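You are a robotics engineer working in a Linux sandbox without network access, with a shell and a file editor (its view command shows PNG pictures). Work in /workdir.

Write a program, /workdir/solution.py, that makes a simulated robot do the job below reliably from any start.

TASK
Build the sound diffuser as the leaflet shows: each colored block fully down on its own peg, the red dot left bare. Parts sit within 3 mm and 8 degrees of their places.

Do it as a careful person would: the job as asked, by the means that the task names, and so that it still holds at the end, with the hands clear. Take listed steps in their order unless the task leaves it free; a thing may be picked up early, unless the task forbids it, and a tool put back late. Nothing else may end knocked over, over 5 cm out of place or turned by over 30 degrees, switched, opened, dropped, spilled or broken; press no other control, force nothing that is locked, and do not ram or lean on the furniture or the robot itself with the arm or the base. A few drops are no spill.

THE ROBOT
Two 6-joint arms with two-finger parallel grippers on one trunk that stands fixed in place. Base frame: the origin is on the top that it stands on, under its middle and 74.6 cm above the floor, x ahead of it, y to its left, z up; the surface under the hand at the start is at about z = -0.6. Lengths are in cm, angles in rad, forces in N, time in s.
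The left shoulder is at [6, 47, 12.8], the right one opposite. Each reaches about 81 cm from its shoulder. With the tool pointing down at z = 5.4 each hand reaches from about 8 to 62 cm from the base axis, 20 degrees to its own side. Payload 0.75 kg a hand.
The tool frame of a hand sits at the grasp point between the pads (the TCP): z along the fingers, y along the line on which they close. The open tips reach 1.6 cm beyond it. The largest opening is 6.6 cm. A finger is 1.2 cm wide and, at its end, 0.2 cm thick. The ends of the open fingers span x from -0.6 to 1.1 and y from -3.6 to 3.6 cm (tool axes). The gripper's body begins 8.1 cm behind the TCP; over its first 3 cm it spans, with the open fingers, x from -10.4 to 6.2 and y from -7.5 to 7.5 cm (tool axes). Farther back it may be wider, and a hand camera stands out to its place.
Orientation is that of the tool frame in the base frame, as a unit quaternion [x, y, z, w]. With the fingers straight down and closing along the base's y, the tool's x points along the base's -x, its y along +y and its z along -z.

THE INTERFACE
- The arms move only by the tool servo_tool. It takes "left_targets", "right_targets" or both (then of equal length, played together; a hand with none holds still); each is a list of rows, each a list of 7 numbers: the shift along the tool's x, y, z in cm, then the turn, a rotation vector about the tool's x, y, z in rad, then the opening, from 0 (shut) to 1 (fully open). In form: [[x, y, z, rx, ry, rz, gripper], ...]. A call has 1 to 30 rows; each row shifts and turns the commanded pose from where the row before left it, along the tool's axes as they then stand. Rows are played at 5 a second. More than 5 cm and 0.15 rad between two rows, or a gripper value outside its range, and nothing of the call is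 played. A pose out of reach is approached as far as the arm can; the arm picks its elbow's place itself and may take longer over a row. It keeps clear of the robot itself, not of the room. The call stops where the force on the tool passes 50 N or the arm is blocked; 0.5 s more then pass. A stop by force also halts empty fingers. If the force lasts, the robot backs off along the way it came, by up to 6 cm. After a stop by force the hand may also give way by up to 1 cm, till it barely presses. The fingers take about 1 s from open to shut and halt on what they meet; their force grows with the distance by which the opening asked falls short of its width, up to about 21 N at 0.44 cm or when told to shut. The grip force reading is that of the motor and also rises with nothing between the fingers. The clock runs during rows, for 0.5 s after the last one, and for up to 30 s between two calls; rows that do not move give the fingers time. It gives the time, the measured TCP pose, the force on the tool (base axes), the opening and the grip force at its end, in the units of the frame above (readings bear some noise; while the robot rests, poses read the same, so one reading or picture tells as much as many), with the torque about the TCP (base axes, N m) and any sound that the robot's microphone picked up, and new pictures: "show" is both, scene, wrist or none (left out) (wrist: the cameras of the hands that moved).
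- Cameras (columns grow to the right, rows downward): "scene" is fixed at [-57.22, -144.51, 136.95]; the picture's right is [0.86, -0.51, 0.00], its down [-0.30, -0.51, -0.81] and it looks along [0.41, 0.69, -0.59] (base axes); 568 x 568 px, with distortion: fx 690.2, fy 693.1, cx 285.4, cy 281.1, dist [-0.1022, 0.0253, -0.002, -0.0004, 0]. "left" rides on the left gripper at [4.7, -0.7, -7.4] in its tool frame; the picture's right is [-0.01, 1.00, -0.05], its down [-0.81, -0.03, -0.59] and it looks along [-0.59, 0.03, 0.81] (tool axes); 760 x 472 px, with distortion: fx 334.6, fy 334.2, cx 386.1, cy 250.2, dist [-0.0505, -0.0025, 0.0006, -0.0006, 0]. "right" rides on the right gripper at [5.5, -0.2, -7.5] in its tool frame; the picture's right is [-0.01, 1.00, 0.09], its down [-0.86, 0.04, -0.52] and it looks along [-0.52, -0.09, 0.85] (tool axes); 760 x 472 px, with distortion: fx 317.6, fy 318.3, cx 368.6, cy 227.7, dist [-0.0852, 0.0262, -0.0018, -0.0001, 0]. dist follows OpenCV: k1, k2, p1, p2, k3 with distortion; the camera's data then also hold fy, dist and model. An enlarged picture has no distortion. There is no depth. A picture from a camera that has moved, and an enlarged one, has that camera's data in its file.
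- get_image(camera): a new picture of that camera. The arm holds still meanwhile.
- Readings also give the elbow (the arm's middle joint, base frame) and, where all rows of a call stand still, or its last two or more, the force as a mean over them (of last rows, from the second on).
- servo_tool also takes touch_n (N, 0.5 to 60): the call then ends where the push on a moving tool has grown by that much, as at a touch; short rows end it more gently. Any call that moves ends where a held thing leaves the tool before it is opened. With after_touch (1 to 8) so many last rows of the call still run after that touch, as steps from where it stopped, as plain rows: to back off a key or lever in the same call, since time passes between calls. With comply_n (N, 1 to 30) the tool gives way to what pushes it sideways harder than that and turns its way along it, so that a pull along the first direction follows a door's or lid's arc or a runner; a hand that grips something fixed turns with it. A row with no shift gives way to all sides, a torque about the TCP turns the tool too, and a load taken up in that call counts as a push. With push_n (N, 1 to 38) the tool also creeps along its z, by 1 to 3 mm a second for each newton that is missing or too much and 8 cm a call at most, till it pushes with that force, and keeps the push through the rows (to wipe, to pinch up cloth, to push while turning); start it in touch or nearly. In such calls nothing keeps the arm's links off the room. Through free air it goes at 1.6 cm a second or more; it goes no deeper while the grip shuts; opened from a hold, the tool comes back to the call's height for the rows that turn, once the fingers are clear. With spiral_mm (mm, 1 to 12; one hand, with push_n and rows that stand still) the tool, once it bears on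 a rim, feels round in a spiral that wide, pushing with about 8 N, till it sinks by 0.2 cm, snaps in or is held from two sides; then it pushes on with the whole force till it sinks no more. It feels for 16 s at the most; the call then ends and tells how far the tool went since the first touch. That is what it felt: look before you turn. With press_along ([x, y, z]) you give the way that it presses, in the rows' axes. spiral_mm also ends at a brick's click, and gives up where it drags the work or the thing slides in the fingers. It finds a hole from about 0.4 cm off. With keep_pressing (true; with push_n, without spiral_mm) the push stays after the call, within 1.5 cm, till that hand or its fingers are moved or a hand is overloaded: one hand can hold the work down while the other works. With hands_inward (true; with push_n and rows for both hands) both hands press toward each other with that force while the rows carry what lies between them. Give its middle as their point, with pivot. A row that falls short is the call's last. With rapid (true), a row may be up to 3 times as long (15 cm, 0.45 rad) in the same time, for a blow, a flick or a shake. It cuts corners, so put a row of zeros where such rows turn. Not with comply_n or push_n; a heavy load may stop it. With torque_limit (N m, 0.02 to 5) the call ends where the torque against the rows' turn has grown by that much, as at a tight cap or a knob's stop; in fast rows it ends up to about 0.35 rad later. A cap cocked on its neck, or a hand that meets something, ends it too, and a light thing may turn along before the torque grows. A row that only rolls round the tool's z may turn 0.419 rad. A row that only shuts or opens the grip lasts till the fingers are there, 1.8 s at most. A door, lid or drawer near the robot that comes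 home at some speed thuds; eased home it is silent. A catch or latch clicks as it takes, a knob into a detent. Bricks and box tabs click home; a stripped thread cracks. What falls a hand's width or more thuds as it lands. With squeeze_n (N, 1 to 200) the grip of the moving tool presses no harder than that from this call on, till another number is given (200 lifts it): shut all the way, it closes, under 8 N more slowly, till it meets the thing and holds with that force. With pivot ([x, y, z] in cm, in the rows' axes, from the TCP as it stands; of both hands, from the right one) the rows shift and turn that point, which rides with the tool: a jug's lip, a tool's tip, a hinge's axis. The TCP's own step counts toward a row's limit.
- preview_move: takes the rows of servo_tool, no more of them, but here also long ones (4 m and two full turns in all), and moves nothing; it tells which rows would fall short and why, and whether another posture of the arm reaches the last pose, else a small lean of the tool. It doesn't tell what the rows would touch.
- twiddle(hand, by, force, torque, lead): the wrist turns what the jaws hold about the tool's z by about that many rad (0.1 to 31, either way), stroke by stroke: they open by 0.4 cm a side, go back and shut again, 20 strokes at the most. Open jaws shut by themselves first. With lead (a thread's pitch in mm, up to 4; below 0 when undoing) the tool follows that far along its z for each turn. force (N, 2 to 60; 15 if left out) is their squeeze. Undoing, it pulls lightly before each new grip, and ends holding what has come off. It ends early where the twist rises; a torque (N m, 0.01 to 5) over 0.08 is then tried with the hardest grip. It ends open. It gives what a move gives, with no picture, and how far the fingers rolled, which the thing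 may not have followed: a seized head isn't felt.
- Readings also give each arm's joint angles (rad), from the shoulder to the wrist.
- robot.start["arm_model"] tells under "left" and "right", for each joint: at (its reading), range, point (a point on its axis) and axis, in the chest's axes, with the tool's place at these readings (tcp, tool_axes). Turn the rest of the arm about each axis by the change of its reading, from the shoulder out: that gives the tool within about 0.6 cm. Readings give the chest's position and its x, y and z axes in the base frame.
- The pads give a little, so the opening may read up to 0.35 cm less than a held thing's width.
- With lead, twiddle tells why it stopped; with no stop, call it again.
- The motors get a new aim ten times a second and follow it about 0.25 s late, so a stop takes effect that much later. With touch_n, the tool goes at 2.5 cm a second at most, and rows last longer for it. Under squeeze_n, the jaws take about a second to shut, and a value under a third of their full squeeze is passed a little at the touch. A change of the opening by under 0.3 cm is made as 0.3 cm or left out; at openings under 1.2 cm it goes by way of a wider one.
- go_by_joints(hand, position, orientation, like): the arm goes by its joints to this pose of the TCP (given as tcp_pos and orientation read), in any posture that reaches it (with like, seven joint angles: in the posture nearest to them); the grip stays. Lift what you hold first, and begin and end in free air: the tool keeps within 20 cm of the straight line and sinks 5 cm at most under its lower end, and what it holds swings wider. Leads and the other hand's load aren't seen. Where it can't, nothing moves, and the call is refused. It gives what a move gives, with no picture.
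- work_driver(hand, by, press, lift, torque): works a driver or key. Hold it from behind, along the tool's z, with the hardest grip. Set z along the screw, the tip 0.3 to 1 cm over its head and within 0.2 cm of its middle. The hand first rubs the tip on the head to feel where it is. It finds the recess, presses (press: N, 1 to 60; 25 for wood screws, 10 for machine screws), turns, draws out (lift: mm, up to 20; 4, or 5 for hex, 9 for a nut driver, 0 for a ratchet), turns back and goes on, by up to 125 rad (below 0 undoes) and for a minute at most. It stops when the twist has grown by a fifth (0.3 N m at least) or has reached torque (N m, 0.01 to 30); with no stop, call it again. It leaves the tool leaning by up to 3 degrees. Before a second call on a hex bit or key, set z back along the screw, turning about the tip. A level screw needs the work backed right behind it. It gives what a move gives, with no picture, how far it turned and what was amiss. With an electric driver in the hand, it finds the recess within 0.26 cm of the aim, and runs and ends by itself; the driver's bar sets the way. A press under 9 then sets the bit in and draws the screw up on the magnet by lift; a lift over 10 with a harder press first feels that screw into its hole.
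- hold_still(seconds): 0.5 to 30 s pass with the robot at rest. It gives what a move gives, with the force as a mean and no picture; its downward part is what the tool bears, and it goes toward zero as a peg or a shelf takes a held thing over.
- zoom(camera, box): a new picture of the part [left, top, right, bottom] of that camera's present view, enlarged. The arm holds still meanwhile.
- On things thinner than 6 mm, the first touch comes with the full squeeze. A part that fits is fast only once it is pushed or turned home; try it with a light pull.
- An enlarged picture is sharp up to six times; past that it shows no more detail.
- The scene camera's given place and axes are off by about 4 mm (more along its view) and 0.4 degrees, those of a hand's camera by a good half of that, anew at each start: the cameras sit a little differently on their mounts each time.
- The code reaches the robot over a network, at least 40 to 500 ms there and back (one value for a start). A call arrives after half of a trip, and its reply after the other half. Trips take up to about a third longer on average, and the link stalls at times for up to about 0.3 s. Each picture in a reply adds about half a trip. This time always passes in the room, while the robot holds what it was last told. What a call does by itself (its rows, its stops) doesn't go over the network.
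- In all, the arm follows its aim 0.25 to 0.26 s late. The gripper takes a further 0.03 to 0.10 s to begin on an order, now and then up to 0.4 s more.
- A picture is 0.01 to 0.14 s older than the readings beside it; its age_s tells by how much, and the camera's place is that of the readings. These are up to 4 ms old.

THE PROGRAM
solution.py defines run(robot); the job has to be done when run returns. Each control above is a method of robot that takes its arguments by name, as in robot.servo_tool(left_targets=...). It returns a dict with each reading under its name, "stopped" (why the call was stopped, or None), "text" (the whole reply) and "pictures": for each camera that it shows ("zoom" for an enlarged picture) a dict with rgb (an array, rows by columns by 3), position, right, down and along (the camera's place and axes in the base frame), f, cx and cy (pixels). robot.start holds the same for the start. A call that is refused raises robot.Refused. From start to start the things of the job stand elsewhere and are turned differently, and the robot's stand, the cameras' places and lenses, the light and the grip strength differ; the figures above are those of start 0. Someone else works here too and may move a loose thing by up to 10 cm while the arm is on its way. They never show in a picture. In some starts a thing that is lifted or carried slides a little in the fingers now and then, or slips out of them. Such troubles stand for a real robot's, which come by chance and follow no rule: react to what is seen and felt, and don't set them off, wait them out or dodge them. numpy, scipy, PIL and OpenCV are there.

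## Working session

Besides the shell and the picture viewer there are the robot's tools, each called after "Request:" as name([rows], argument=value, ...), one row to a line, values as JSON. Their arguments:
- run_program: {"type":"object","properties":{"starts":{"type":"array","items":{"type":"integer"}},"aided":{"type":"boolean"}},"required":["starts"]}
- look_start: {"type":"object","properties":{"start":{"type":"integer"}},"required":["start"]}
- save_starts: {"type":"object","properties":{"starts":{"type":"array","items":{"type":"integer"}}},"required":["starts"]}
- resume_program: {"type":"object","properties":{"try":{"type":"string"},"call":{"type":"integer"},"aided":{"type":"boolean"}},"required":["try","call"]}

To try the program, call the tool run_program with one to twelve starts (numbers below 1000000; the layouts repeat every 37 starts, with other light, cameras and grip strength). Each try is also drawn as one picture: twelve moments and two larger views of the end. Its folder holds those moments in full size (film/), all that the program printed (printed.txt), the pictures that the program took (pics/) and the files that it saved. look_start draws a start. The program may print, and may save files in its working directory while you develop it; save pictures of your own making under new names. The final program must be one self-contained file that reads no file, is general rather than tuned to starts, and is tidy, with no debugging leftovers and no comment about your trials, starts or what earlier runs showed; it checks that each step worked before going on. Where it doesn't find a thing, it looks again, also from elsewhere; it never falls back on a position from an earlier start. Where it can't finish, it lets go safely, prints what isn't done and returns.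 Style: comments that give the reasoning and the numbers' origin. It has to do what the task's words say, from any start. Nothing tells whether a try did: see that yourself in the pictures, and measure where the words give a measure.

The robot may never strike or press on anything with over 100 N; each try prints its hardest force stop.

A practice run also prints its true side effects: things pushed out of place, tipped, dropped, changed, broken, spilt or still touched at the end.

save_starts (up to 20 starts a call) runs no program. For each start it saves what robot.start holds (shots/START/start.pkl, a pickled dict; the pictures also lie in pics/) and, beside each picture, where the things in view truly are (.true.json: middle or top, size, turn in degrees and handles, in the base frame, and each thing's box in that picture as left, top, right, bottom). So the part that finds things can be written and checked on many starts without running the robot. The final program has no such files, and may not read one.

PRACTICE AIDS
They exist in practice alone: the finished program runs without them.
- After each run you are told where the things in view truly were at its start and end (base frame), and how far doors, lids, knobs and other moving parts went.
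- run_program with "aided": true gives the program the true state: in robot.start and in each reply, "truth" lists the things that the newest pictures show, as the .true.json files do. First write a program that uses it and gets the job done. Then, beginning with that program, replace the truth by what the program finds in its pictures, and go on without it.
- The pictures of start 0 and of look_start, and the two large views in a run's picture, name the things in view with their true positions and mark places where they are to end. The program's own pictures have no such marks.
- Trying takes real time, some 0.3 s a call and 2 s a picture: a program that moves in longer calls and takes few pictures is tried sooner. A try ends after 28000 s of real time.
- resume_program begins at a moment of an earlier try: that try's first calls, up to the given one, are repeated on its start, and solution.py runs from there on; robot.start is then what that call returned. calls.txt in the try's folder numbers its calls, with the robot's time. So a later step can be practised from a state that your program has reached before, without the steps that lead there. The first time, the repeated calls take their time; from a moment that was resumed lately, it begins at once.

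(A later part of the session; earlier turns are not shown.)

View /workdir/tmp/sc0.png

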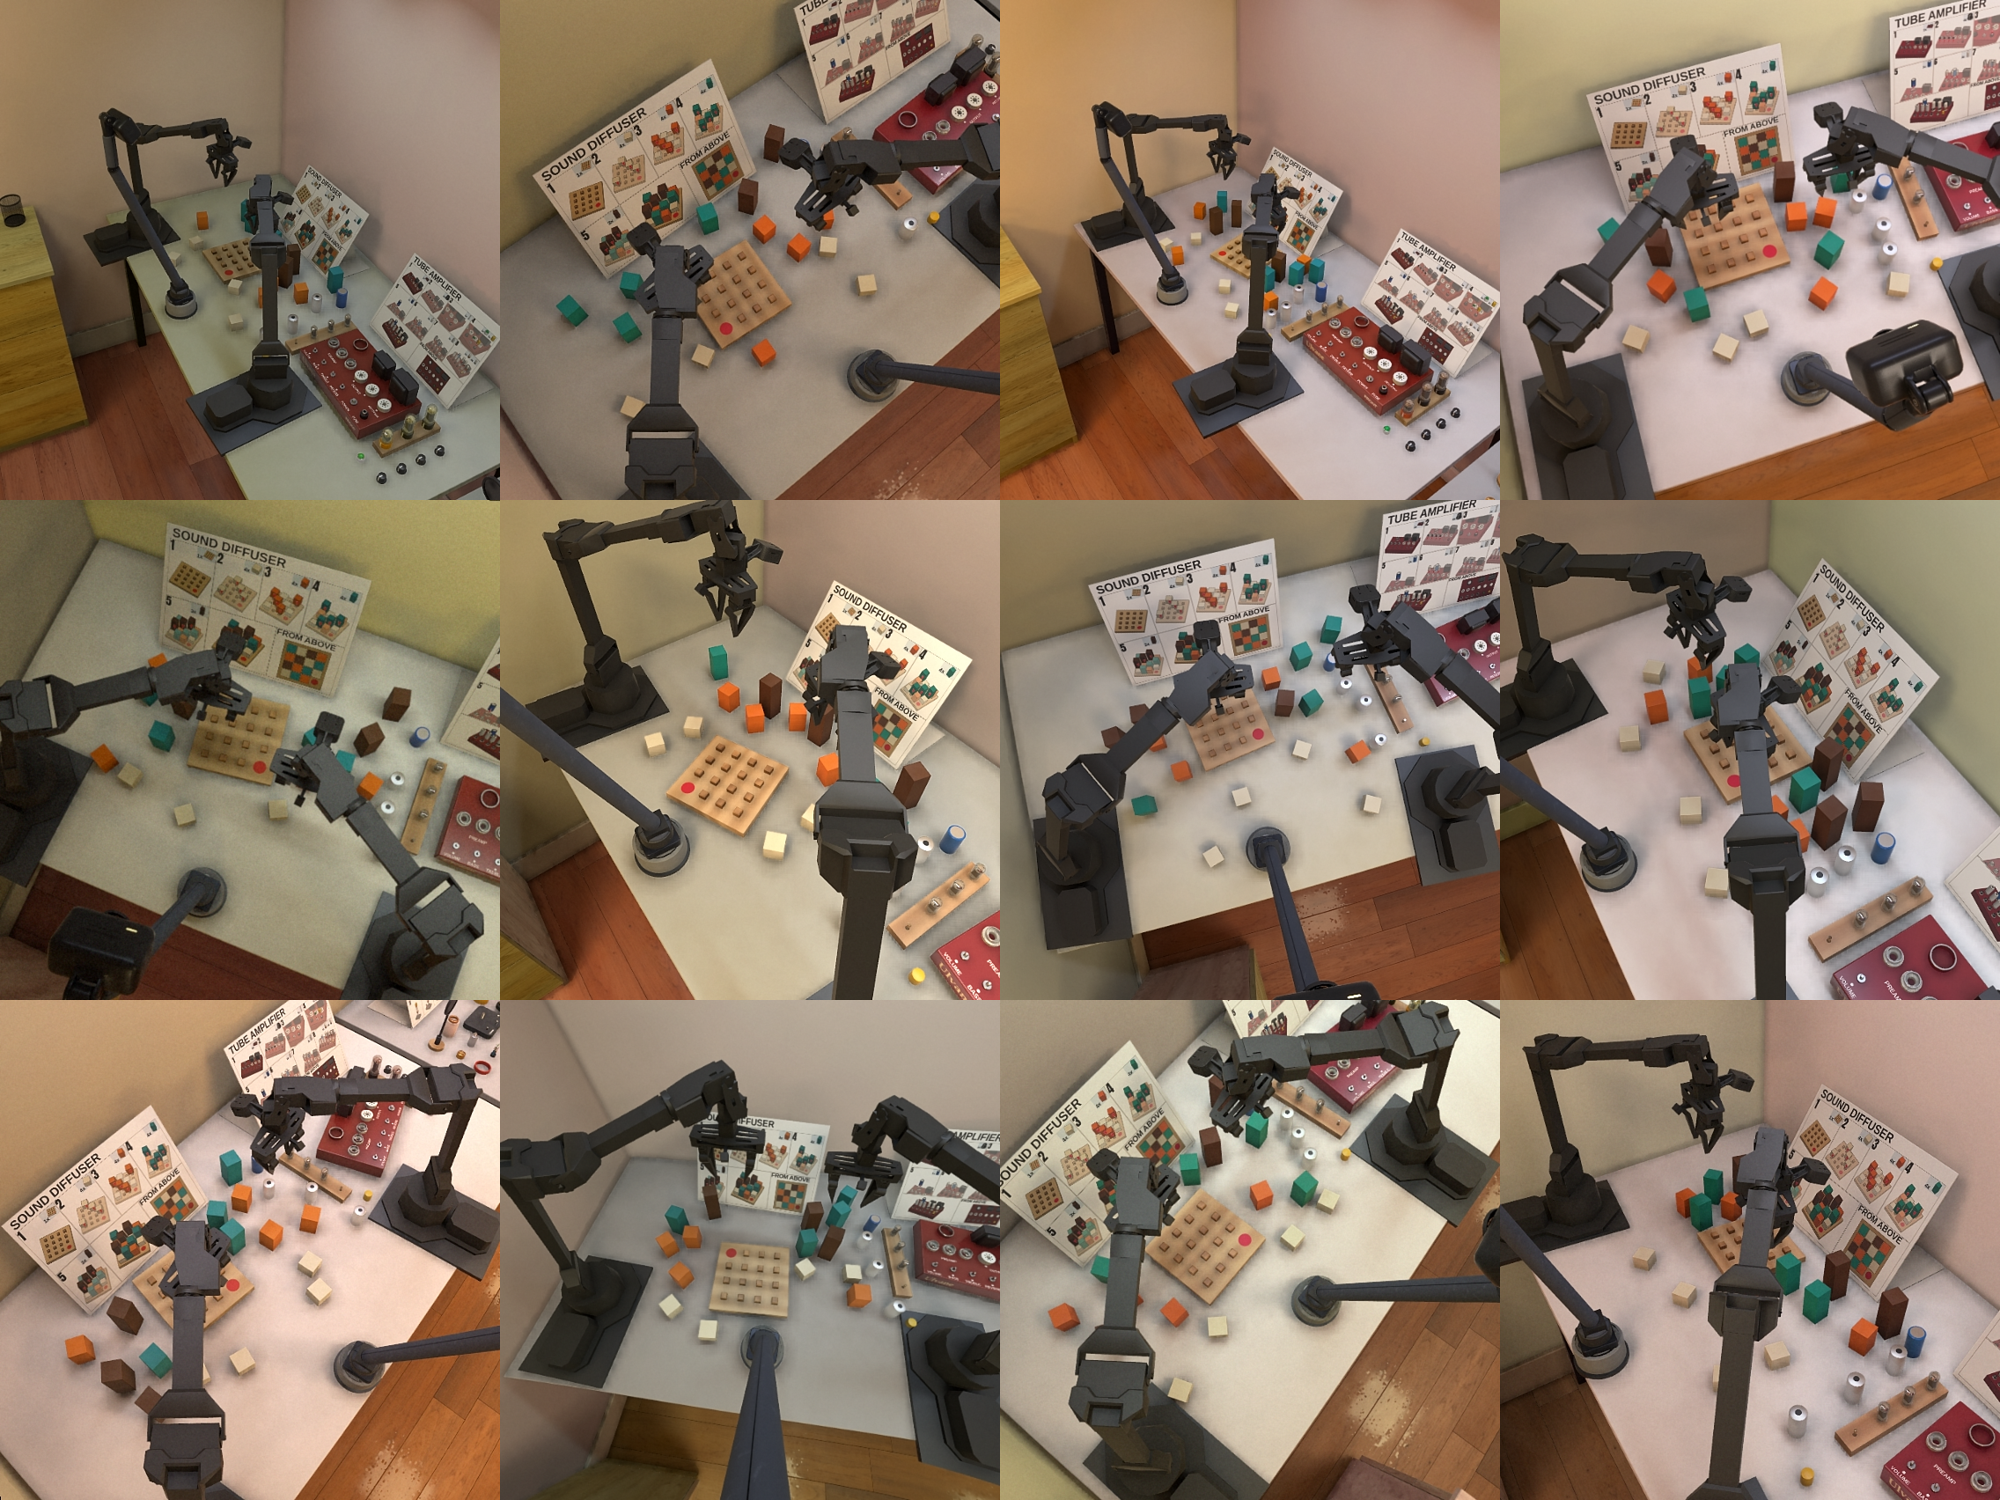

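```bash
cd /workdir; cat > tmp/stats.py <<'E'
import json,pickle,numpy as np
for s in range(40):
    th={}
    for c in ['scene','left','right']:
        for t in json.load(open(f'shots/{s}/pics/000_{c}.true.json'))['things']:
            th[(t['name'],tuple(t['centre']))]=t
    d=pickle.load(open(f'shots/{s}/start.pkl','rb'))
    p=[t for t in th.values() if 'panel' in t['name']][0]
    names={}
    for t in th.values(): names.setdefault(t['name'],[]).append(t)
    print(s,p['centre'],p['size'],p['yaw'],p['foot_top_z'],{k.split()[0]:(len(v),v[0]['size'][0],v[0]['size'][2],max(x['tilt'] for x in v)) for k,v in names.items() if 'panel' not in k})
    B=np.array([t['centre'] for t in th.values() if 'block' in t['name']])
    D=np.linalg.norm(B[:,None,:2]-B[None,:,:2],axis=2)+np.eye(len(B))*99
    print('    ',B.min(0),B.max(0),'mind',D.min().round(1),d['pictures']['scene']['position'],d['pictures']['scene']['f'],d['left_tcp_pos'],d['right_tcp_pos'], d['arm_model']['left']['point'][0], d['chest position'])
E
python3 tmp/stats.py
```

```text
0 [28.8, 12.6, 1.1] [19.9, 19.9, 3.3] -94.0 [-0.6, 2.7] {'cream': (4, 4.0, 3.5, 0), 'orange': (4, 4.0, 6.0, 0), 'teal': (4, 4.0, 8.6, 0), 'brown': (3, 4.0, 11.1, 0)}
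     [  8.4 -18.1   1.2] [50.4 39.8  4.9] mind 6.3 [ -57.22 -144.51  136.95] 690.2 [28.03, 21.6, 30.58] [28.67, -2.86, 21.06] [6.0, 47.0, -4.8] [0.01, 0.0, 12.8]
1 [33.9, 9.9, 0.8] [18.6, 18.6, 3.1] 172.0 [-0.8, 2.3] {'cream': (4, 3.7, 3.3, 0), 'orange': (4, 3.7, 5.6, 0), 'teal': (4, 3.7, 8.0, 0), 'brown': (3, 3.7, 10.3, 0)}
     [ 15.5 -21.1   0.9] [54.7 42.6  4.4] mind 6.8 [ -0.14  36.04 135.47] 717.2 [35.45, 21.99, 20.92] [27.52, -8.67, 26.12] [6.0, 47.0, -4.8] [0.01, 0.01, 12.8]
2 [32.7, 6.5, 1.0] [19.3, 19.3, 3.2] -160.0 [-0.6, 2.6] {'cream': (4, 3.9, 3.4, 0), 'orange': (4, 3.9, 5.8, 0), 'teal': (4, 3.9, 8.3, 0), 'brown': (3, 3.9, 10.7, 0)}
     [  8.5 -22.2   1.1] [48.1 38.9  4.7] mind 6.8 [ -53.68 -150.18  140.28] 690.2 [33.02, 25.6, 26.08] [33.86, -9.48, 20.99] [6.0, 47.0, -4.8] [0.01, 0.0, 12.79]
3 [36.0, 6.2, 1.0] [21.0, 21.0, 3.5] -87.0 [-0.8, 2.7] {'cream': (4, 4.2, 3.7, 0), 'orange': (4, 4.2, 6.4, 0), 'teal': (4, 4.2, 9.0, 0), 'brown': (3, 4.2, 11.7, 0)}
     [ 11.1 -25.8   1.1] [43.4 32.3  5. ] mind 6.8 [-20.01  19.16 129.57] 704.1 [32.75, 13.0, 20.88] [31.86, -15.03, 20.97] [6.0, 47.0, -4.8] [0.01, -0.0, 12.79]
4 [36.0, 7.6, 0.9] [19.9, 19.9, 3.3] -80.0 [-0.8, 2.5] {'cream': (4, 4.0, 3.5, 0), 'orange': (4, 4.0, 6.0, 0), 'teal': (4, 4.0, 8.5, 0), 'brown': (3, 4.0, 11.0, 0)}
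     [ 13.7 -24.4   1. ] [56.7 33.1  4.7] mind 6.6 [ -2.78 -12.41 136.78] 697.1 [33.21, 11.69, 20.77] [26.26, -11.87, 20.93] [6.0, 47.0, -4.8] [-0.01, -0.02, 12.78]
5 [19.2, 7.7, 1.0] [19.7, 19.7, 3.3] -151.0 [-0.7, 2.6] {'cream': (4, 4.0, 3.5, 0), 'orange': (4, 4.0, 6.0, 0), 'teal': (4, 4.0, 8.5, 0), 'brown': (3, 4.0, 11.0, 0)}
     [  9.1 -21.7   1.1] [49.7 43.   4.8] mind 6.5 [ -4.86 -45.85  79.32] 498.6 [28.08, 21.58, 31.05] [34.72, -5.86, 20.9] [6.0, 47.0, -4.8] [-0.01, -0.01, 12.8]
6 [33.2, 5.1, 0.8] [19.2, 19.2, 3.2] -76.0 [-0.8, 2.4] {'cream': (4, 3.9, 3.4, 0), 'orange': (4, 3.9, 5.8, 0), 'teal': (4, 3.9, 8.3, 0), 'brown': (3, 3.9, 10.7, 0)}
     [  0.6 -27.1   0.9] [52.3 32.3  4.5] mind 6.0 [  7.33   3.95 106.65] 482.8 [34.52, 6.96, 20.62] [34.14, -24.08, 25.34] [6.0, 47.0, -4.8] [-0.0, 0.01, 12.79]
7 [38.3, 9.5, 1.5] [21.2, 21.2, 3.5] -93.0 [-0.2, 3.3] {'cream': (4, 4.3, 3.7, 0), 'orange': (4, 4.3, 6.4, 0), 'teal': (4, 4.3, 9.1, 0), 'brown': (3, 4.3, 11.8, 0)}
     [ 15.9 -18.6   1.6] [50.2 40.8  5.7] mind 6.6 [ -9.08 -61.33 111.98] 718.2 [30.8, 17.36, 27.64] [28.48, -4.15, 21.35] [6.0, 47.0, -4.8] [-0.01, -0.0, 12.81]
8 [42.8, 4.8, 0.9] [21.0, 21.0, 3.5] -104.0 [-0.9, 2.6] {'cream': (4, 4.2, 3.7, 0), 'orange': (4, 4.2, 6.4, 0), 'teal': (4, 4.2, 9.0, 0), 'brown': (3, 4.2, 11.7, 0)}
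     [ 16.7 -26.9   1. ] [53.9 32.1  5. ] mind 6.9 [  5.32  32.02 103.07] 526.8 [33.9, 9.4, 20.72] [38.23, -24.8, 20.86] [6.0, 47.0, -4.8] [0.0, 0.01, 12.82]
9 [18.8, 6.2, 0.8] [21.3, 21.3, 3.5] 95.0 [-0.9, 2.6] {'cream': (4, 4.3, 3.8, 0), 'orange': (4, 4.3, 6.5, 0), 'teal': (4, 4.3, 9.1, 0), 'brown': (3, 4.3, 11.8, 0)}
     [  1.9 -23.8   0.9] [50.5 33.2  5. ] mind 6.9 [-9.21  1.24 65.24] 276.8 [32.46, 13.83, 26.54] [32.38, -13.98, 23.46] [6.0, 47.0, -4.8] [-0.0, 0.02, 12.81]
10 [27.7, 5.7, 1.2] [20.0, 20.0, 3.3] -90.0 [-0.5, 2.8] {'cream': (4, 4.0, 3.5, 0), 'orange': (4, 4.0, 6.1, 0), 'teal': (4, 4.0, 8.6, 0), 'brown': (3, 4.0, 11.1, 0)}
     [ 10.7 -25.8   1.3] [49.2 38.2  5.1] mind 6.2 [ -0.56  27.36 105.91] 549.2 [32.81, 12.78, 21.13] [32.12, -14.38, 23.75] [6.0, 47.0, -4.8] [-0.02, -0.0, 12.79]
11 [40.3, 16.1, 0.7] [19.1, 19.1, 3.2] 92.0 [-0.9, 2.3] {'cream': (4, 3.9, 3.4, 0), 'orange': (4, 3.9, 5.8, 0), 'teal': (4, 3.9, 8.2, 0), 'brown': (3, 3.9, 10.6, 0)}
     [ 16.3 -19.6   0.8] [55.4 38.   4.4] mind 6.7 [ -4.45 -79.24  94.85] 683.3 [33.37, 25.17, 26.51] [35.31, -2.39, 21.03] [6.0, 47.0, -4.8] [-0.01, 0.01, 12.8]
12 [35.7, 7.9, 1.1] [18.7, 18.7, 3.1] -90.0 [-0.5, 2.6] {'cream': (4, 3.8, 3.3, 0), 'orange': (4, 3.8, 5.7, 0), 'teal': (4, 3.8, 8.0, 0), 'brown': (3, 3.8, 10.4, 0)}
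     [ 12.5 -21.9   1.1] [56.5 36.3  4.7] mind 6.4 [-48.07 -53.3  150.9 ] 697.1 [29.87, 18.84, 24.85] [34.62, -6.9, 20.99] [6.0, 47.0, -4.8] [-0.0, 0.01, 12.82]
13 [29.3, 13.7, 1.4] [18.8, 18.8, 3.1] -88.0 [-0.2, 3.0] {'cream': (4, 3.8, 3.3, 0), 'orange': (4, 3.8, 5.7, 0), 'teal': (4, 3.8, 8.1, 0), 'brown': (3, 3.8, 10.5, 0)}
     [  4.6 -18.1   1.5] [42.8 41.1  5. ] mind 6.3 [-28.94 -41.58  74.55] 578.5 [33.36, 25.2, 27.7] [34.49, -7.15, 21.24] [6.0, 47.0, -4.8] [-0.0, -0.01, 12.8]
14 [25.2, 8.3, 1.1] [20.9, 20.9, 3.5] 172.0 [-0.6, 2.8] {'cream': (4, 4.2, 3.7, 0), 'orange': (4, 4.2, 6.3, 0), 'teal': (4, 4.2, 9.0, 0), 'brown': (3, 4.2, 11.6, 0)}
     [ 22.  -22.7   1.2] [51.2 35.6  5.2] mind 6.9 [-110.12 -104.31  126.9 ] 697.1 [33.08, 25.55, 27.79] [33.87, -9.87, 21.08] [6.0, 47.0, -4.8] [-0.02, 0.01, 12.8]
15 [38.5, 7.6, 1.7] [20.7, 20.7, 3.5] -93.0 [0.0, 3.4] {'cream': (4, 4.2, 3.7, 0), 'orange': (4, 4.2, 6.3, 0), 'teal': (4, 4.2, 8.9, 0), 'brown': (3, 4.2, 11.5, 0)}
     [ 17.7 -19.1   1.8] [56.3 43.   5.7] mind 6.5 [-36.86 -81.45 136.67] 711.1 [28.83, 30.39, 33.29] [28.88, -0.95, 21.5] [6.0, 47.0, -4.8] [-0.02, 0.01, 12.8]
16 [33.2, 7.6, 1.2] [18.9, 18.9, 3.1] -96.0 [-0.4, 2.7] {'cream': (4, 3.8, 3.3, 0), 'orange': (4, 3.8, 5.7, 0), 'teal': (4, 3.8, 8.1, 0), 'brown': (3, 3.8, 10.5, 0)}
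     [ 12.5 -25.8   1.3] [50.6 39.2  4.8] mind 7.3 [-33.68 -88.82 130.69] 697.1 [31.48, 27.55, 32.17] [28.62, -3.5, 23.51] [6.0, 47.0, -4.8] [0.0, -0.0, 12.8]
17 [33.5, 12.3, 1.4] [21.1, 21.1, 3.5] 165.0 [-0.3, 3.2] {'cream': (4, 4.3, 3.7, 0), 'orange': (4, 4.3, 6.4, 0), 'teal': (4, 4.3, 9.1, 0), 'brown': (3, 4.3, 11.7, 0)}
     [  9.7 -17.2   1.5] [45.1 43.5  5.5] mind 6.9 [  9.33  10.78 102.73] 448.7 [36.25, 20.59, 21.48] [27.75, -7.98, 26.91] [6.0, 47.0, -4.8] [0.0, 0.0, 12.8]
18 [39.0, 4.9, 1.4] [18.3, 18.3, 3.1] -94.0 [-0.1, 2.9] {'cream': (4, 3.7, 3.2, 0), 'orange': (4, 3.7, 5.6, 0), 'teal': (4, 3.7, 7.9, 0), 'brown': (3, 3.7, 10.2, 0)}
     [  5.1 -24.    1.5] [65.5 37.   5. ] mind 6.0 [-30.92 -71.81 143.91] 704.1 [33.05, 25.6, 26.98] [34.93, -4.94, 21.28] [6.0, 47.0, -4.8] [0.01, -0.0, 12.8]
19 [36.2, 5.7, 1.3] [20.4, 20.4, 3.4] -95.0 [-0.4, 3.0] {'cream': (4, 4.1, 3.6, 0), 'orange': (4, 4.1, 6.2, 0), 'teal': (4, 4.1, 8.8, 0), 'brown': (3, 4.1, 11.3, 0)}
     [ 10.4 -23.2   1.4] [49.2 38.8  5.3] mind 5.9 [-46.01 -71.46 143.09] 732.6 [32.15, 26.81, 30.12] [35.09, -3.87, 21.15] [6.0, 47.0, -4.8] [-0.01, 0.01, 12.8]
20 [38.8, 8.2, 1.6] [19.8, 19.8, 3.3] -87.0 [0.0, 3.3] {'cream': (4, 4.0, 3.5, 0), 'orange': (4, 4.0, 6.0, 0), 'teal': (4, 4.0, 8.5, 0), 'brown': (3, 4.0, 11.0, 0)}
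     [  7.8 -22.3   1.7] [48.1 37.7  5.5] mind 6.6 [11.07 23.25 97.72] 577.0 [33.14, 12.06, 26.68] [35.82, -21.36, 21.77] [6.0, 47.0, -4.8] [0.0, -0.01, 12.8]
21 [31.9, 10.8, 1.0] [20.8, 20.8, 3.5] 2.0 [-0.8, 2.7] {'cream': (4, 4.2, 3.7, 0), 'orange': (4, 4.2, 6.3, 0), 'teal': (4, 4.2, 8.9, 0), 'brown': (3, 4.2, 11.5, 0)}
     [ 15.  -26.9   1.1] [53.2 39.   5. ] mind 6.3 [-28.79 -84.51 148.63] 704.1 [39.65, 37.34, 24.9] [28.9, -0.1, 20.87] [6.0, 47.0, -4.8] [-0.02, 0.01, 12.82]
22 [38.6, 9.1, 1.1] [21.3, 21.3, 3.5] -93.0 [-0.6, 2.9] {'cream': (4, 4.3, 3.8, 0), 'orange': (4, 4.3, 6.4, 0), 'teal': (4, 4.3, 9.1, 0), 'brown': (3, 4.3, 11.8, 0)}
     [ 10.  -17.    1.3] [54.5 39.1  5.3] mind 6.3 [-24.6  -39.54 119.12] 704.1 [39.89, 31.16, 21.18] [34.56, -6.87, 20.96] [6.0, 47.0, -4.8] [0.01, -0.0, 12.81]
23 [35.1, 3.1, 1.6] [19.8, 19.8, 3.3] -83.0 [-0.1, 3.2] {'cream': (4, 4.0, 3.5, 0), 'orange': (4, 4.0, 6.0, 0), 'teal': (4, 4.0, 8.5, 0), 'brown': (3, 4.0, 11.0, 0)}
     [ 12.1 -24.4   1.7] [50.1 38.7  5.4] mind 6.7 [ -17.   -119.79  118.9 ] 704.1 [38.52, 26.22, 21.61] [33.7, -10.43, 21.44] [6.0, 47.0, -4.8] [0.01, -0.0, 12.81]
24 [37.0, 3.8, 1.3] [20.0, 20.0, 3.3] -92.0 [-0.4, 3.0] {'cream': (4, 4.0, 3.5, 0), 'orange': (4, 4.0, 6.1, 0), 'teal': (4, 4.0, 8.6, 0), 'brown': (3, 4.0, 11.1, 0)}
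     [  4.7 -27.9   1.4] [48.4 30.9  5.2] mind 8.1 [  7.22  16.02 107.76] 607.4 [32.23, 14.1, 21.29] [26.17, -12.12, 21.33] [6.0, 47.0, -4.8] [-0.01, -0.0, 12.8]
25 [31.3, 8.5, 1.4] [20.6, 20.6, 3.4] -94.0 [-0.3, 3.2] {'cream': (4, 4.2, 3.6, 0), 'orange': (4, 4.2, 6.2, 0), 'teal': (4, 4.2, 8.8, 0), 'brown': (3, 4.2, 11.4, 0)}
     [ 12.4 -24.5   1.6] [51.7 33.6  5.4] mind 6.8 [-45.85 -72.69 148.65] 690.2 [33.16, 25.51, 27.11] [28.81, -0.73, 21.43] [6.0, 47.0, -4.8] [0.0, -0.02, 12.8]
26 [39.7, 9.8, 1.2] [18.5, 18.5, 3.1] -91.0 [-0.4, 2.7] {'cream': (4, 3.7, 3.3, 0), 'orange': (4, 3.7, 5.6, 0), 'teal': (4, 3.7, 7.9, 0), 'brown': (3, 3.7, 10.3, 0)}
     [ 17.2 -19.9   1.3] [50.8 36.3  4.8] mind 5.6 [ -3.56 -68.67 104.65] 697.1 [41.62, 27.29, 21.26] [33.74, -10.21, 21.2] [6.0, 47.0, -4.8] [-0.0, -0.0, 12.81]
27 [36.9, 16.7, 1.1] [19.1, 19.1, 3.2] -105.0 [-0.5, 2.7] {'cream': (4, 3.8, 3.4, 0), 'orange': (4, 3.8, 5.8, 0), 'teal': (4, 3.8, 8.2, 0), 'brown': (3, 3.8, 10.6, 0)}
     [ 11.4 -14.7   1.2] [53.6 44.7  4.8] mind 7.0 [-17.88 -62.94 105.57] 718.2 [28.44, 21.11, 30.13] [34.77, -6.11, 21.06] [6.0, 47.0, -4.8] [0.0, 0.01, 12.79]
28 [21.1, 13.9, 0.9] [18.9, 18.9, 3.1] -93.0 [-0.7, 2.5] {'cream': (4, 3.8, 3.3, 0), 'orange': (4, 3.8, 5.7, 0), 'teal': (4, 3.8, 8.1, 0), 'brown': (3, 3.8, 10.5, 0)}
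     [  9.1 -19.3   1. ] [56.1 38.4  4.6] mind 6.4 [-11.93 -30.85  86.27] 535.0 [31.66, 27.4, 31.49] [34.95, -4.86, 20.86] [6.0, 47.0, -4.8] [0.02, -0.01, 12.8]
29 [38.7, 11.6, 1.1] [20.0, 20.0, 3.3] 63.0 [-0.6, 2.7] {'cream': (4, 4.0, 3.5, 0), 'orange': (4, 4.0, 6.1, 0), 'teal': (4, 4.0, 8.6, 0), 'brown': (3, 4.0, 11.1, 0)}
     [ 14.5 -17.    1.2] [47.3 43.1  4.9] mind 6.3 [ 11.54  10.69 105.45] 492.1 [40.24, 36.51, 24.6] [34.7, -6.32, 21.0] [6.0, 47.0, -4.8] [0.02, 0.02, 12.79]
30 [39.6, 14.0, 0.7] [19.3, 19.3, 3.2] 176.0 [-0.9, 2.3] {'cream': (4, 3.9, 3.4, 0), 'orange': (4, 3.9, 5.9, 0), 'teal': (4, 3.9, 8.3, 0), 'brown': (3, 3.9, 10.7, 0)}
     [ 18.1 -20.8   0.8] [54.  45.4  4.4] mind 6.7 [-18.55 -49.11  86.12] 610.6 [42.41, 41.26, 23.09] [39.51, -46.96, 20.28] [6.0, 47.0, -4.8] [-0.02, 0.0, 12.81]
31 [41.0, 6.4, 1.6] [19.0, 19.0, 3.2] -87.0 [0.0, 3.1] {'cream': (3, 3.8, 3.4, 0), 'orange': (4, 3.8, 5.8, 0), 'teal': (4, 3.8, 8.2, 0), 'brown': (3, 3.8, 10.6, 0), 'tube': (1, 3.4, 6.1, 0)}
     [ 11.6 -23.2   1.7] [58.7 35.4  5.3] mind 6.4 [  8.42 -50.67  82.37] 520.0 [29.38, 19.73, 28.76] [33.2, -11.82, 21.49] [6.0, 47.0, -4.8] [-0.01, 0.0, 12.8]
32 [38.3, 12.0, 1.3] [20.3, 20.3, 3.4] -111.0 [-0.3, 3.0] {'cream': (4, 4.1, 3.6, 0), 'orange': (4, 4.1, 6.1, 0), 'teal': (4, 4.1, 8.7, 0), 'brown': (3, 4.1, 11.3, 0)}
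     [ 12.2 -17.9   1.4] [44.6 49.7  5.3] mind 6.4 [-24.06 -22.47  86.35] 701.0 [31.85, 27.14, 29.67] [35.09, -3.79, 21.23] [6.0, 47.0, -4.8] [0.01, 0.0, 12.8]
33 [31.8, 18.3, 1.7] [20.7, 20.7, 3.4] -116.0 [0.0, 3.4] {'cream': (4, 4.2, 3.7, 0), 'orange': (4, 4.2, 6.3, 0), 'teal': (4, 4.2, 8.9, 0), 'brown': (3, 4.2, 11.5, 0)}
     [ 7.2 -9.7  1.8] [54.6 48.5  5.7] mind 7.3 [ 15.    31.58 102.  ] 493.2 [35.73, 27.18, 27.23] [28.54, -4.09, 24.53] [6.0, 47.0, -4.8] [0.0, -0.01, 12.8]
34 [30.8, 12.5, 1.0] [18.5, 18.5, 3.1] -94.0 [-0.5, 2.6] {'cream': (4, 3.7, 3.3, 0), 'orange': (4, 3.7, 5.6, 0), 'teal': (4, 3.7, 7.9, 0), 'brown': (3, 3.7, 10.3, 0)}
     [ 14.3 -21.4   1.1] [47.4 36.9  4.6] mind 6.2 [-5.37 -4.03 97.77] 507.3 [28.09, 21.49, 31.7] [34.94, -5.17, 21.05] [6.0, 47.0, -4.8] [0.01, 0.0, 12.79]
35 [37.2, 12.4, 1.0] [18.7, 18.7, 3.1] -93.0 [-0.6, 2.5] {'cream': (4, 3.8, 3.3, 0), 'orange': (4, 3.8, 5.7, 0), 'teal': (4, 3.8, 8.0, 0), 'brown': (3, 3.8, 10.4, 0)}
     [ 17.3 -18.    1.1] [51.2 40.4  4.6] mind 6.5 [-27.1  -70.63 150.49] 683.3 [36.27, 32.62, 25.65] [28.36, -5.23, 23.53] [6.0, 47.0, -4.8] [-0.0, 0.01, 12.81]
36 [38.9, 9.6, 1.3] [19.1, 19.1, 3.2] -91.0 [-0.3, 2.9] {'cream': (4, 3.9, 3.4, 0), 'orange': (4, 3.9, 5.8, 0), 'teal': (4, 3.9, 8.2, 0), 'brown': (3, 3.9, 10.6, 0)}
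     [ 17.9 -18.7   1.4] [59.4 35.8  5. ] mind 6.2 [-36.2  -70.88 138.28] 725.4 [31.66, 15.54, 26.53] [31.47, -15.76, 27.35] [6.0, 47.0, -4.8] [-0.02, -0.01, 12.8]
37 [28.8, 12.6, 1.1] [19.9, 19.9, 3.3] -94.0 [-0.6, 2.7] {'cream': (4, 4.0, 3.5, 0), 'orange': (4, 4.0, 6.0, 0), 'teal': (4, 4.0, 8.6, 0), 'brown': (3, 4.0, 11.1, 0)}
     [  8.4 -18.1   1.2] [50.4 39.8  4.9] mind 6.3 [-6.09 24.83 98.63] 619.8 [33.43, 25.11, 27.03] [28.38, -5.09, 24.19] [6.0, 47.0, -4.8] [-0.01, 0.01, 12.79]
38 [33.9, 9.9, 0.8] [18.6, 18.6, 3.1] 172.0 [-0.8, 2.3] {'cream': (4, 3.7, 3.3, 0), 'orange': (4, 3.7, 5.6, 0), 'teal': (4, 3.7, 8.0, 0), 'brown': (3, 3.7, 10.3, 0)}
     [ 15.5 -21.1   0.9] [54.7 42.6  4.4] mind 6.8 [ -63.77 -122.95  154.68] 697.1 [30.9, 17.06, 26.67] [28.51, -4.9, 26.62] [6.0, 47.0, -4.8] [-0.0, -0.0, 12.81]
39 [32.7, 6.5, 1.0] [19.3, 19.3, 3.2] -160.0 [-0.6, 2.6] {'cream': (4, 3.9, 3.4, 0), 'orange': (4, 3.9, 5.8, 0), 'teal': (4, 3.9, 8.3, 0), 'brown': (3, 3.9, 10.7, 0)}
     [  8.5 -22.2   1.1] [48.1 38.9  4.7] mind 6.8 [-40.18 -69.22 148.46] 697.1 [34.34, 23.7, 21.18] [27.22, -9.17, 26.11] [6.0, 47.0, -4.8] [0.01, 0.01, 12.79]
```

View /workdir/tmp/sc12.png

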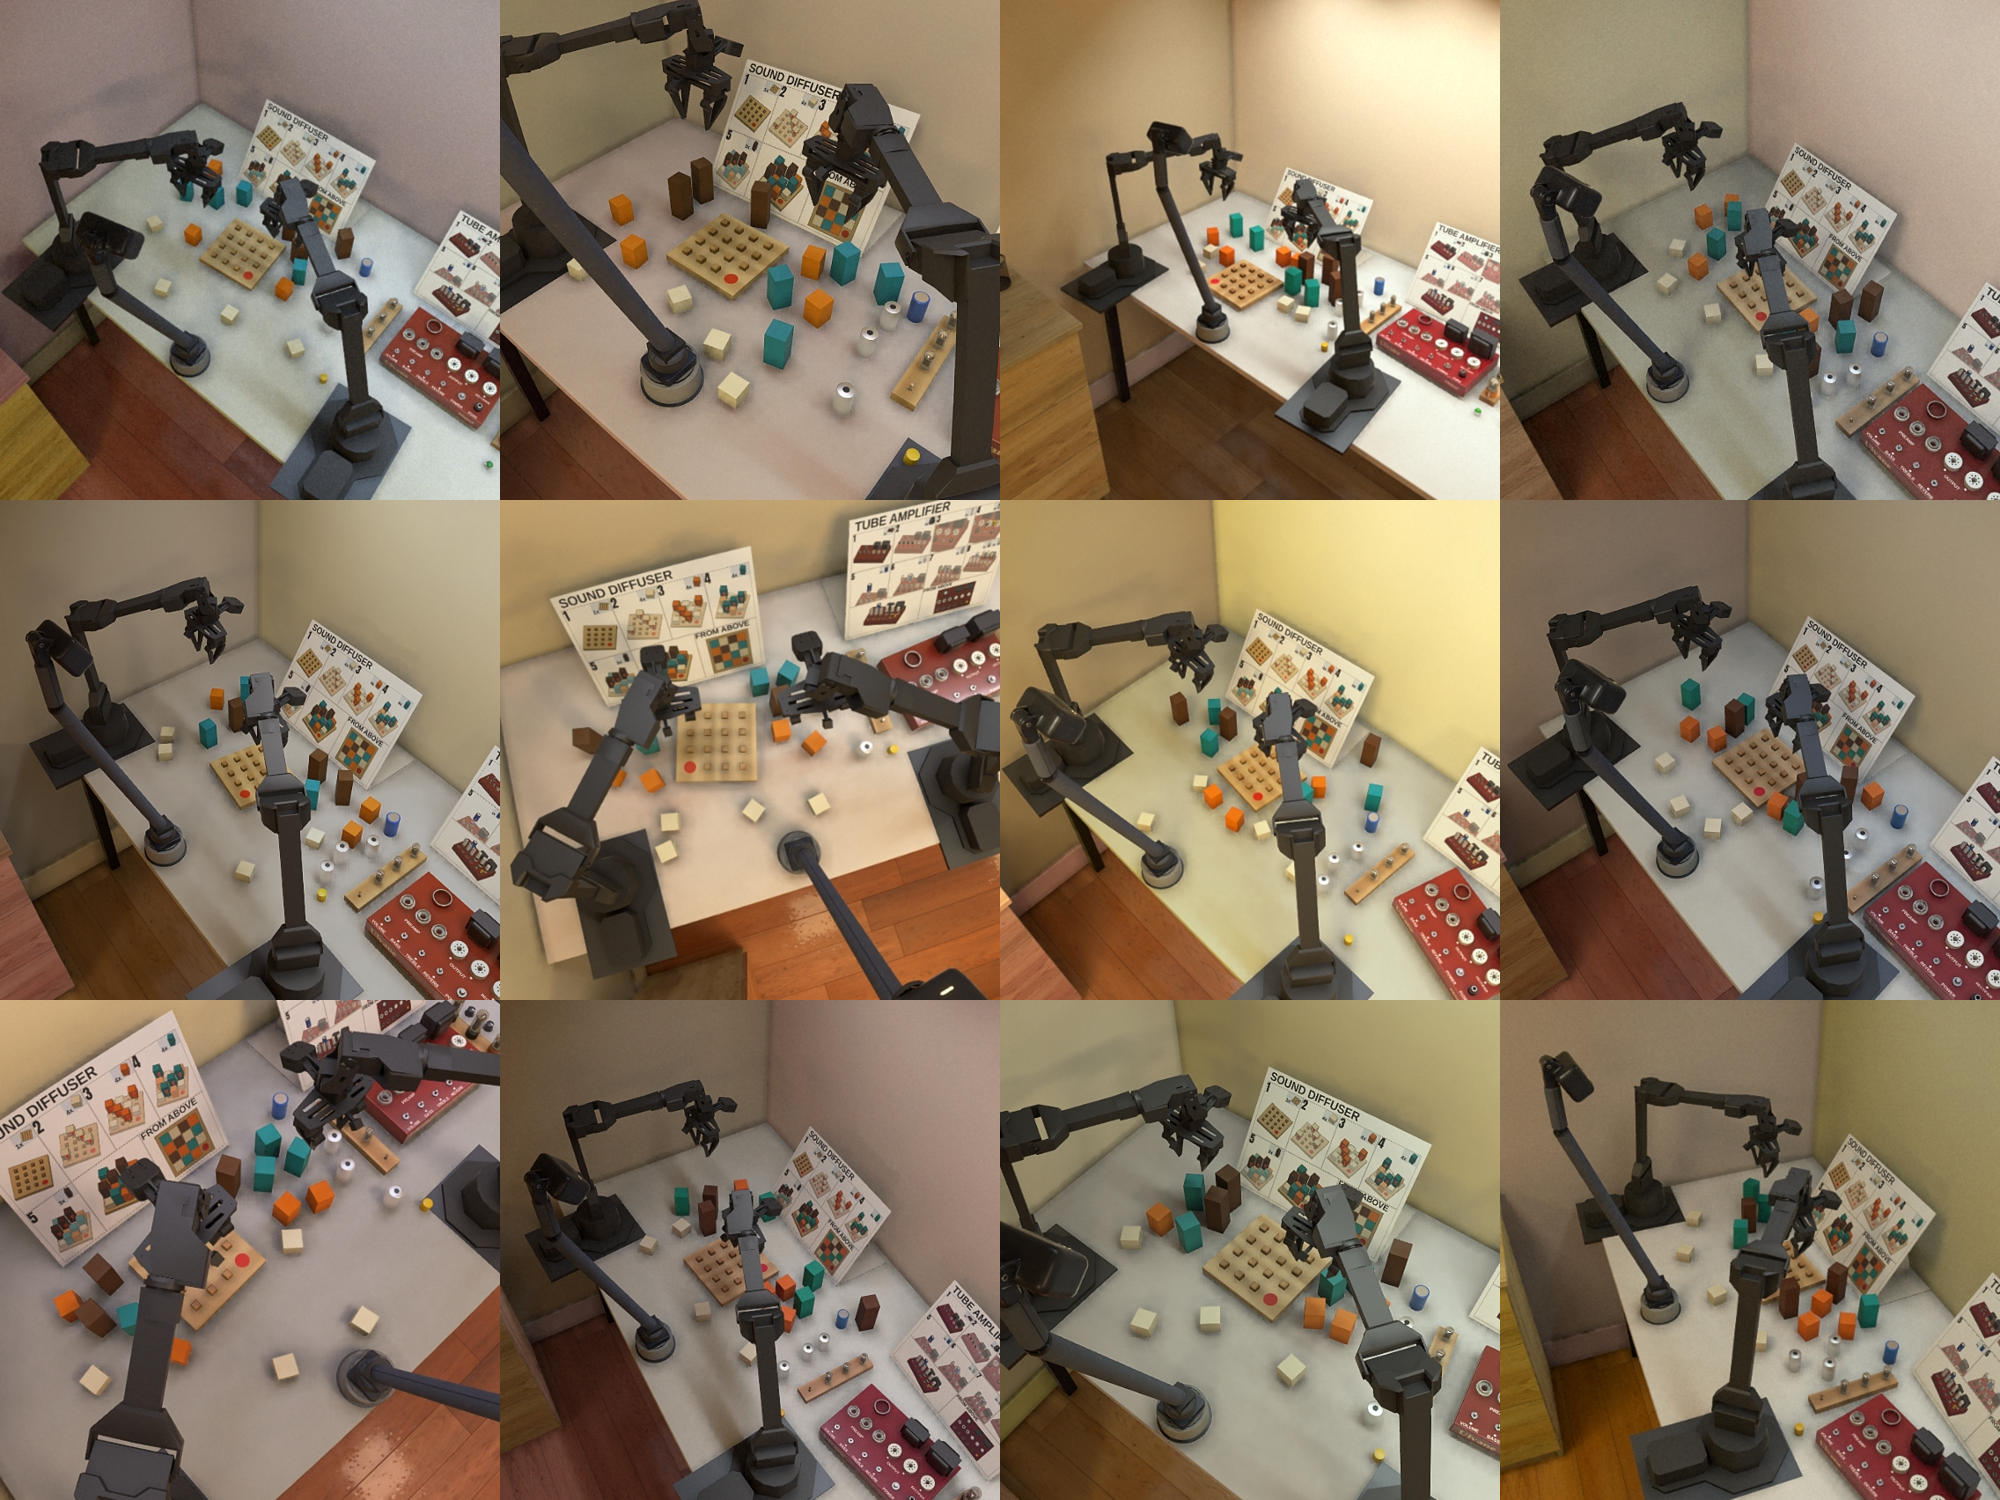

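```bash
cd /workdir; cat > solution.py <<'E'
import numpy as np, cv2, pickle
from scipy.spatial.transform import Rotation as Rot
def project(cam,P):
    R=np.array([cam['right'],cam['down'],cam['along']]); q=(np.atleast_2d(P)-cam['position'])@R.T
    x=q[:,0]/q[:,2]; y=q[:,1]/q[:,2]
    d=cam.get('dist')
    if d is not None:
        r2=x*x+y*y; k=1+d[0]*r2+d[1]*r2*r2
        x,y=x*k+2*d[2]*x*y+d[3]*(r2+2*x*x), y*k+d[2]*(r2+2*y*y)+2*d[3]*x*y
    return np.stack([x*cam['f']+cam['cx'],y*cam.get('fy',cam['f'])+cam['cy']],1)
def rows(p0,R0,p1,R1,n,g):
    out=[];rv=Rot.from_matrix(R0.T@R1).as_rotvec()/n;R=R0
    for i in range(n):
        out.append(list(R.T@(p1-p0)/n)+list(rv)+[g]);R=R@Rot.from_rotvec(rv).as_matrix()
    return out
def run(robot):
    s=robot.start
    print([m for m in dir(robot) if not m.startswith('_')])
    D=np.diag([-1.,1,-1])
    a={}
    for h,sg in(('left',1),('right',-1)):
        p=np.array(s[h+'_tcp_pos']);R=Rot.from_quat(s[h+'_orientation']).as_matrix()
        a[h+'_targets']=rows(p,R,np.array([32,sg*50,32.]),D,15,1)
    print(robot.preview_move(**a)['text'])
    r=robot.servo_tool(show='both',**a)
    print(r['text']); print(r.keys()); print(r.get('truth'))
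    cam=r['pictures']['scene']
    out=[]
    for c,w in(([62,5,15],28),([58,-3,8],12),([30,10,0],16)):
        u=project(cam,np.array(c,float))[0]
        h=w*cam['f']/np.linalg.norm(cam['position']-np.array(c))
        z=robot.zoom(camera='scene',box=[int(max(0,u[0]-h)),int(max(0,u[1]-h)),int(min(567,u[0]+h)),int(min(567,u[1]+h))])
        print(z['text'],{k:(v if k!='rgb' else v.shape) for k,v in z['pictures']['zoom'].items()})
        print(z.get('truth'))
    z=robot.zoom(camera='left',box=[250,100,550,300])
    print(z['text'],{k:(v if k!='rgb' else v.shape) for k,v in z['pictures']['zoom'].items()})
E
```

```text
(no output)
```

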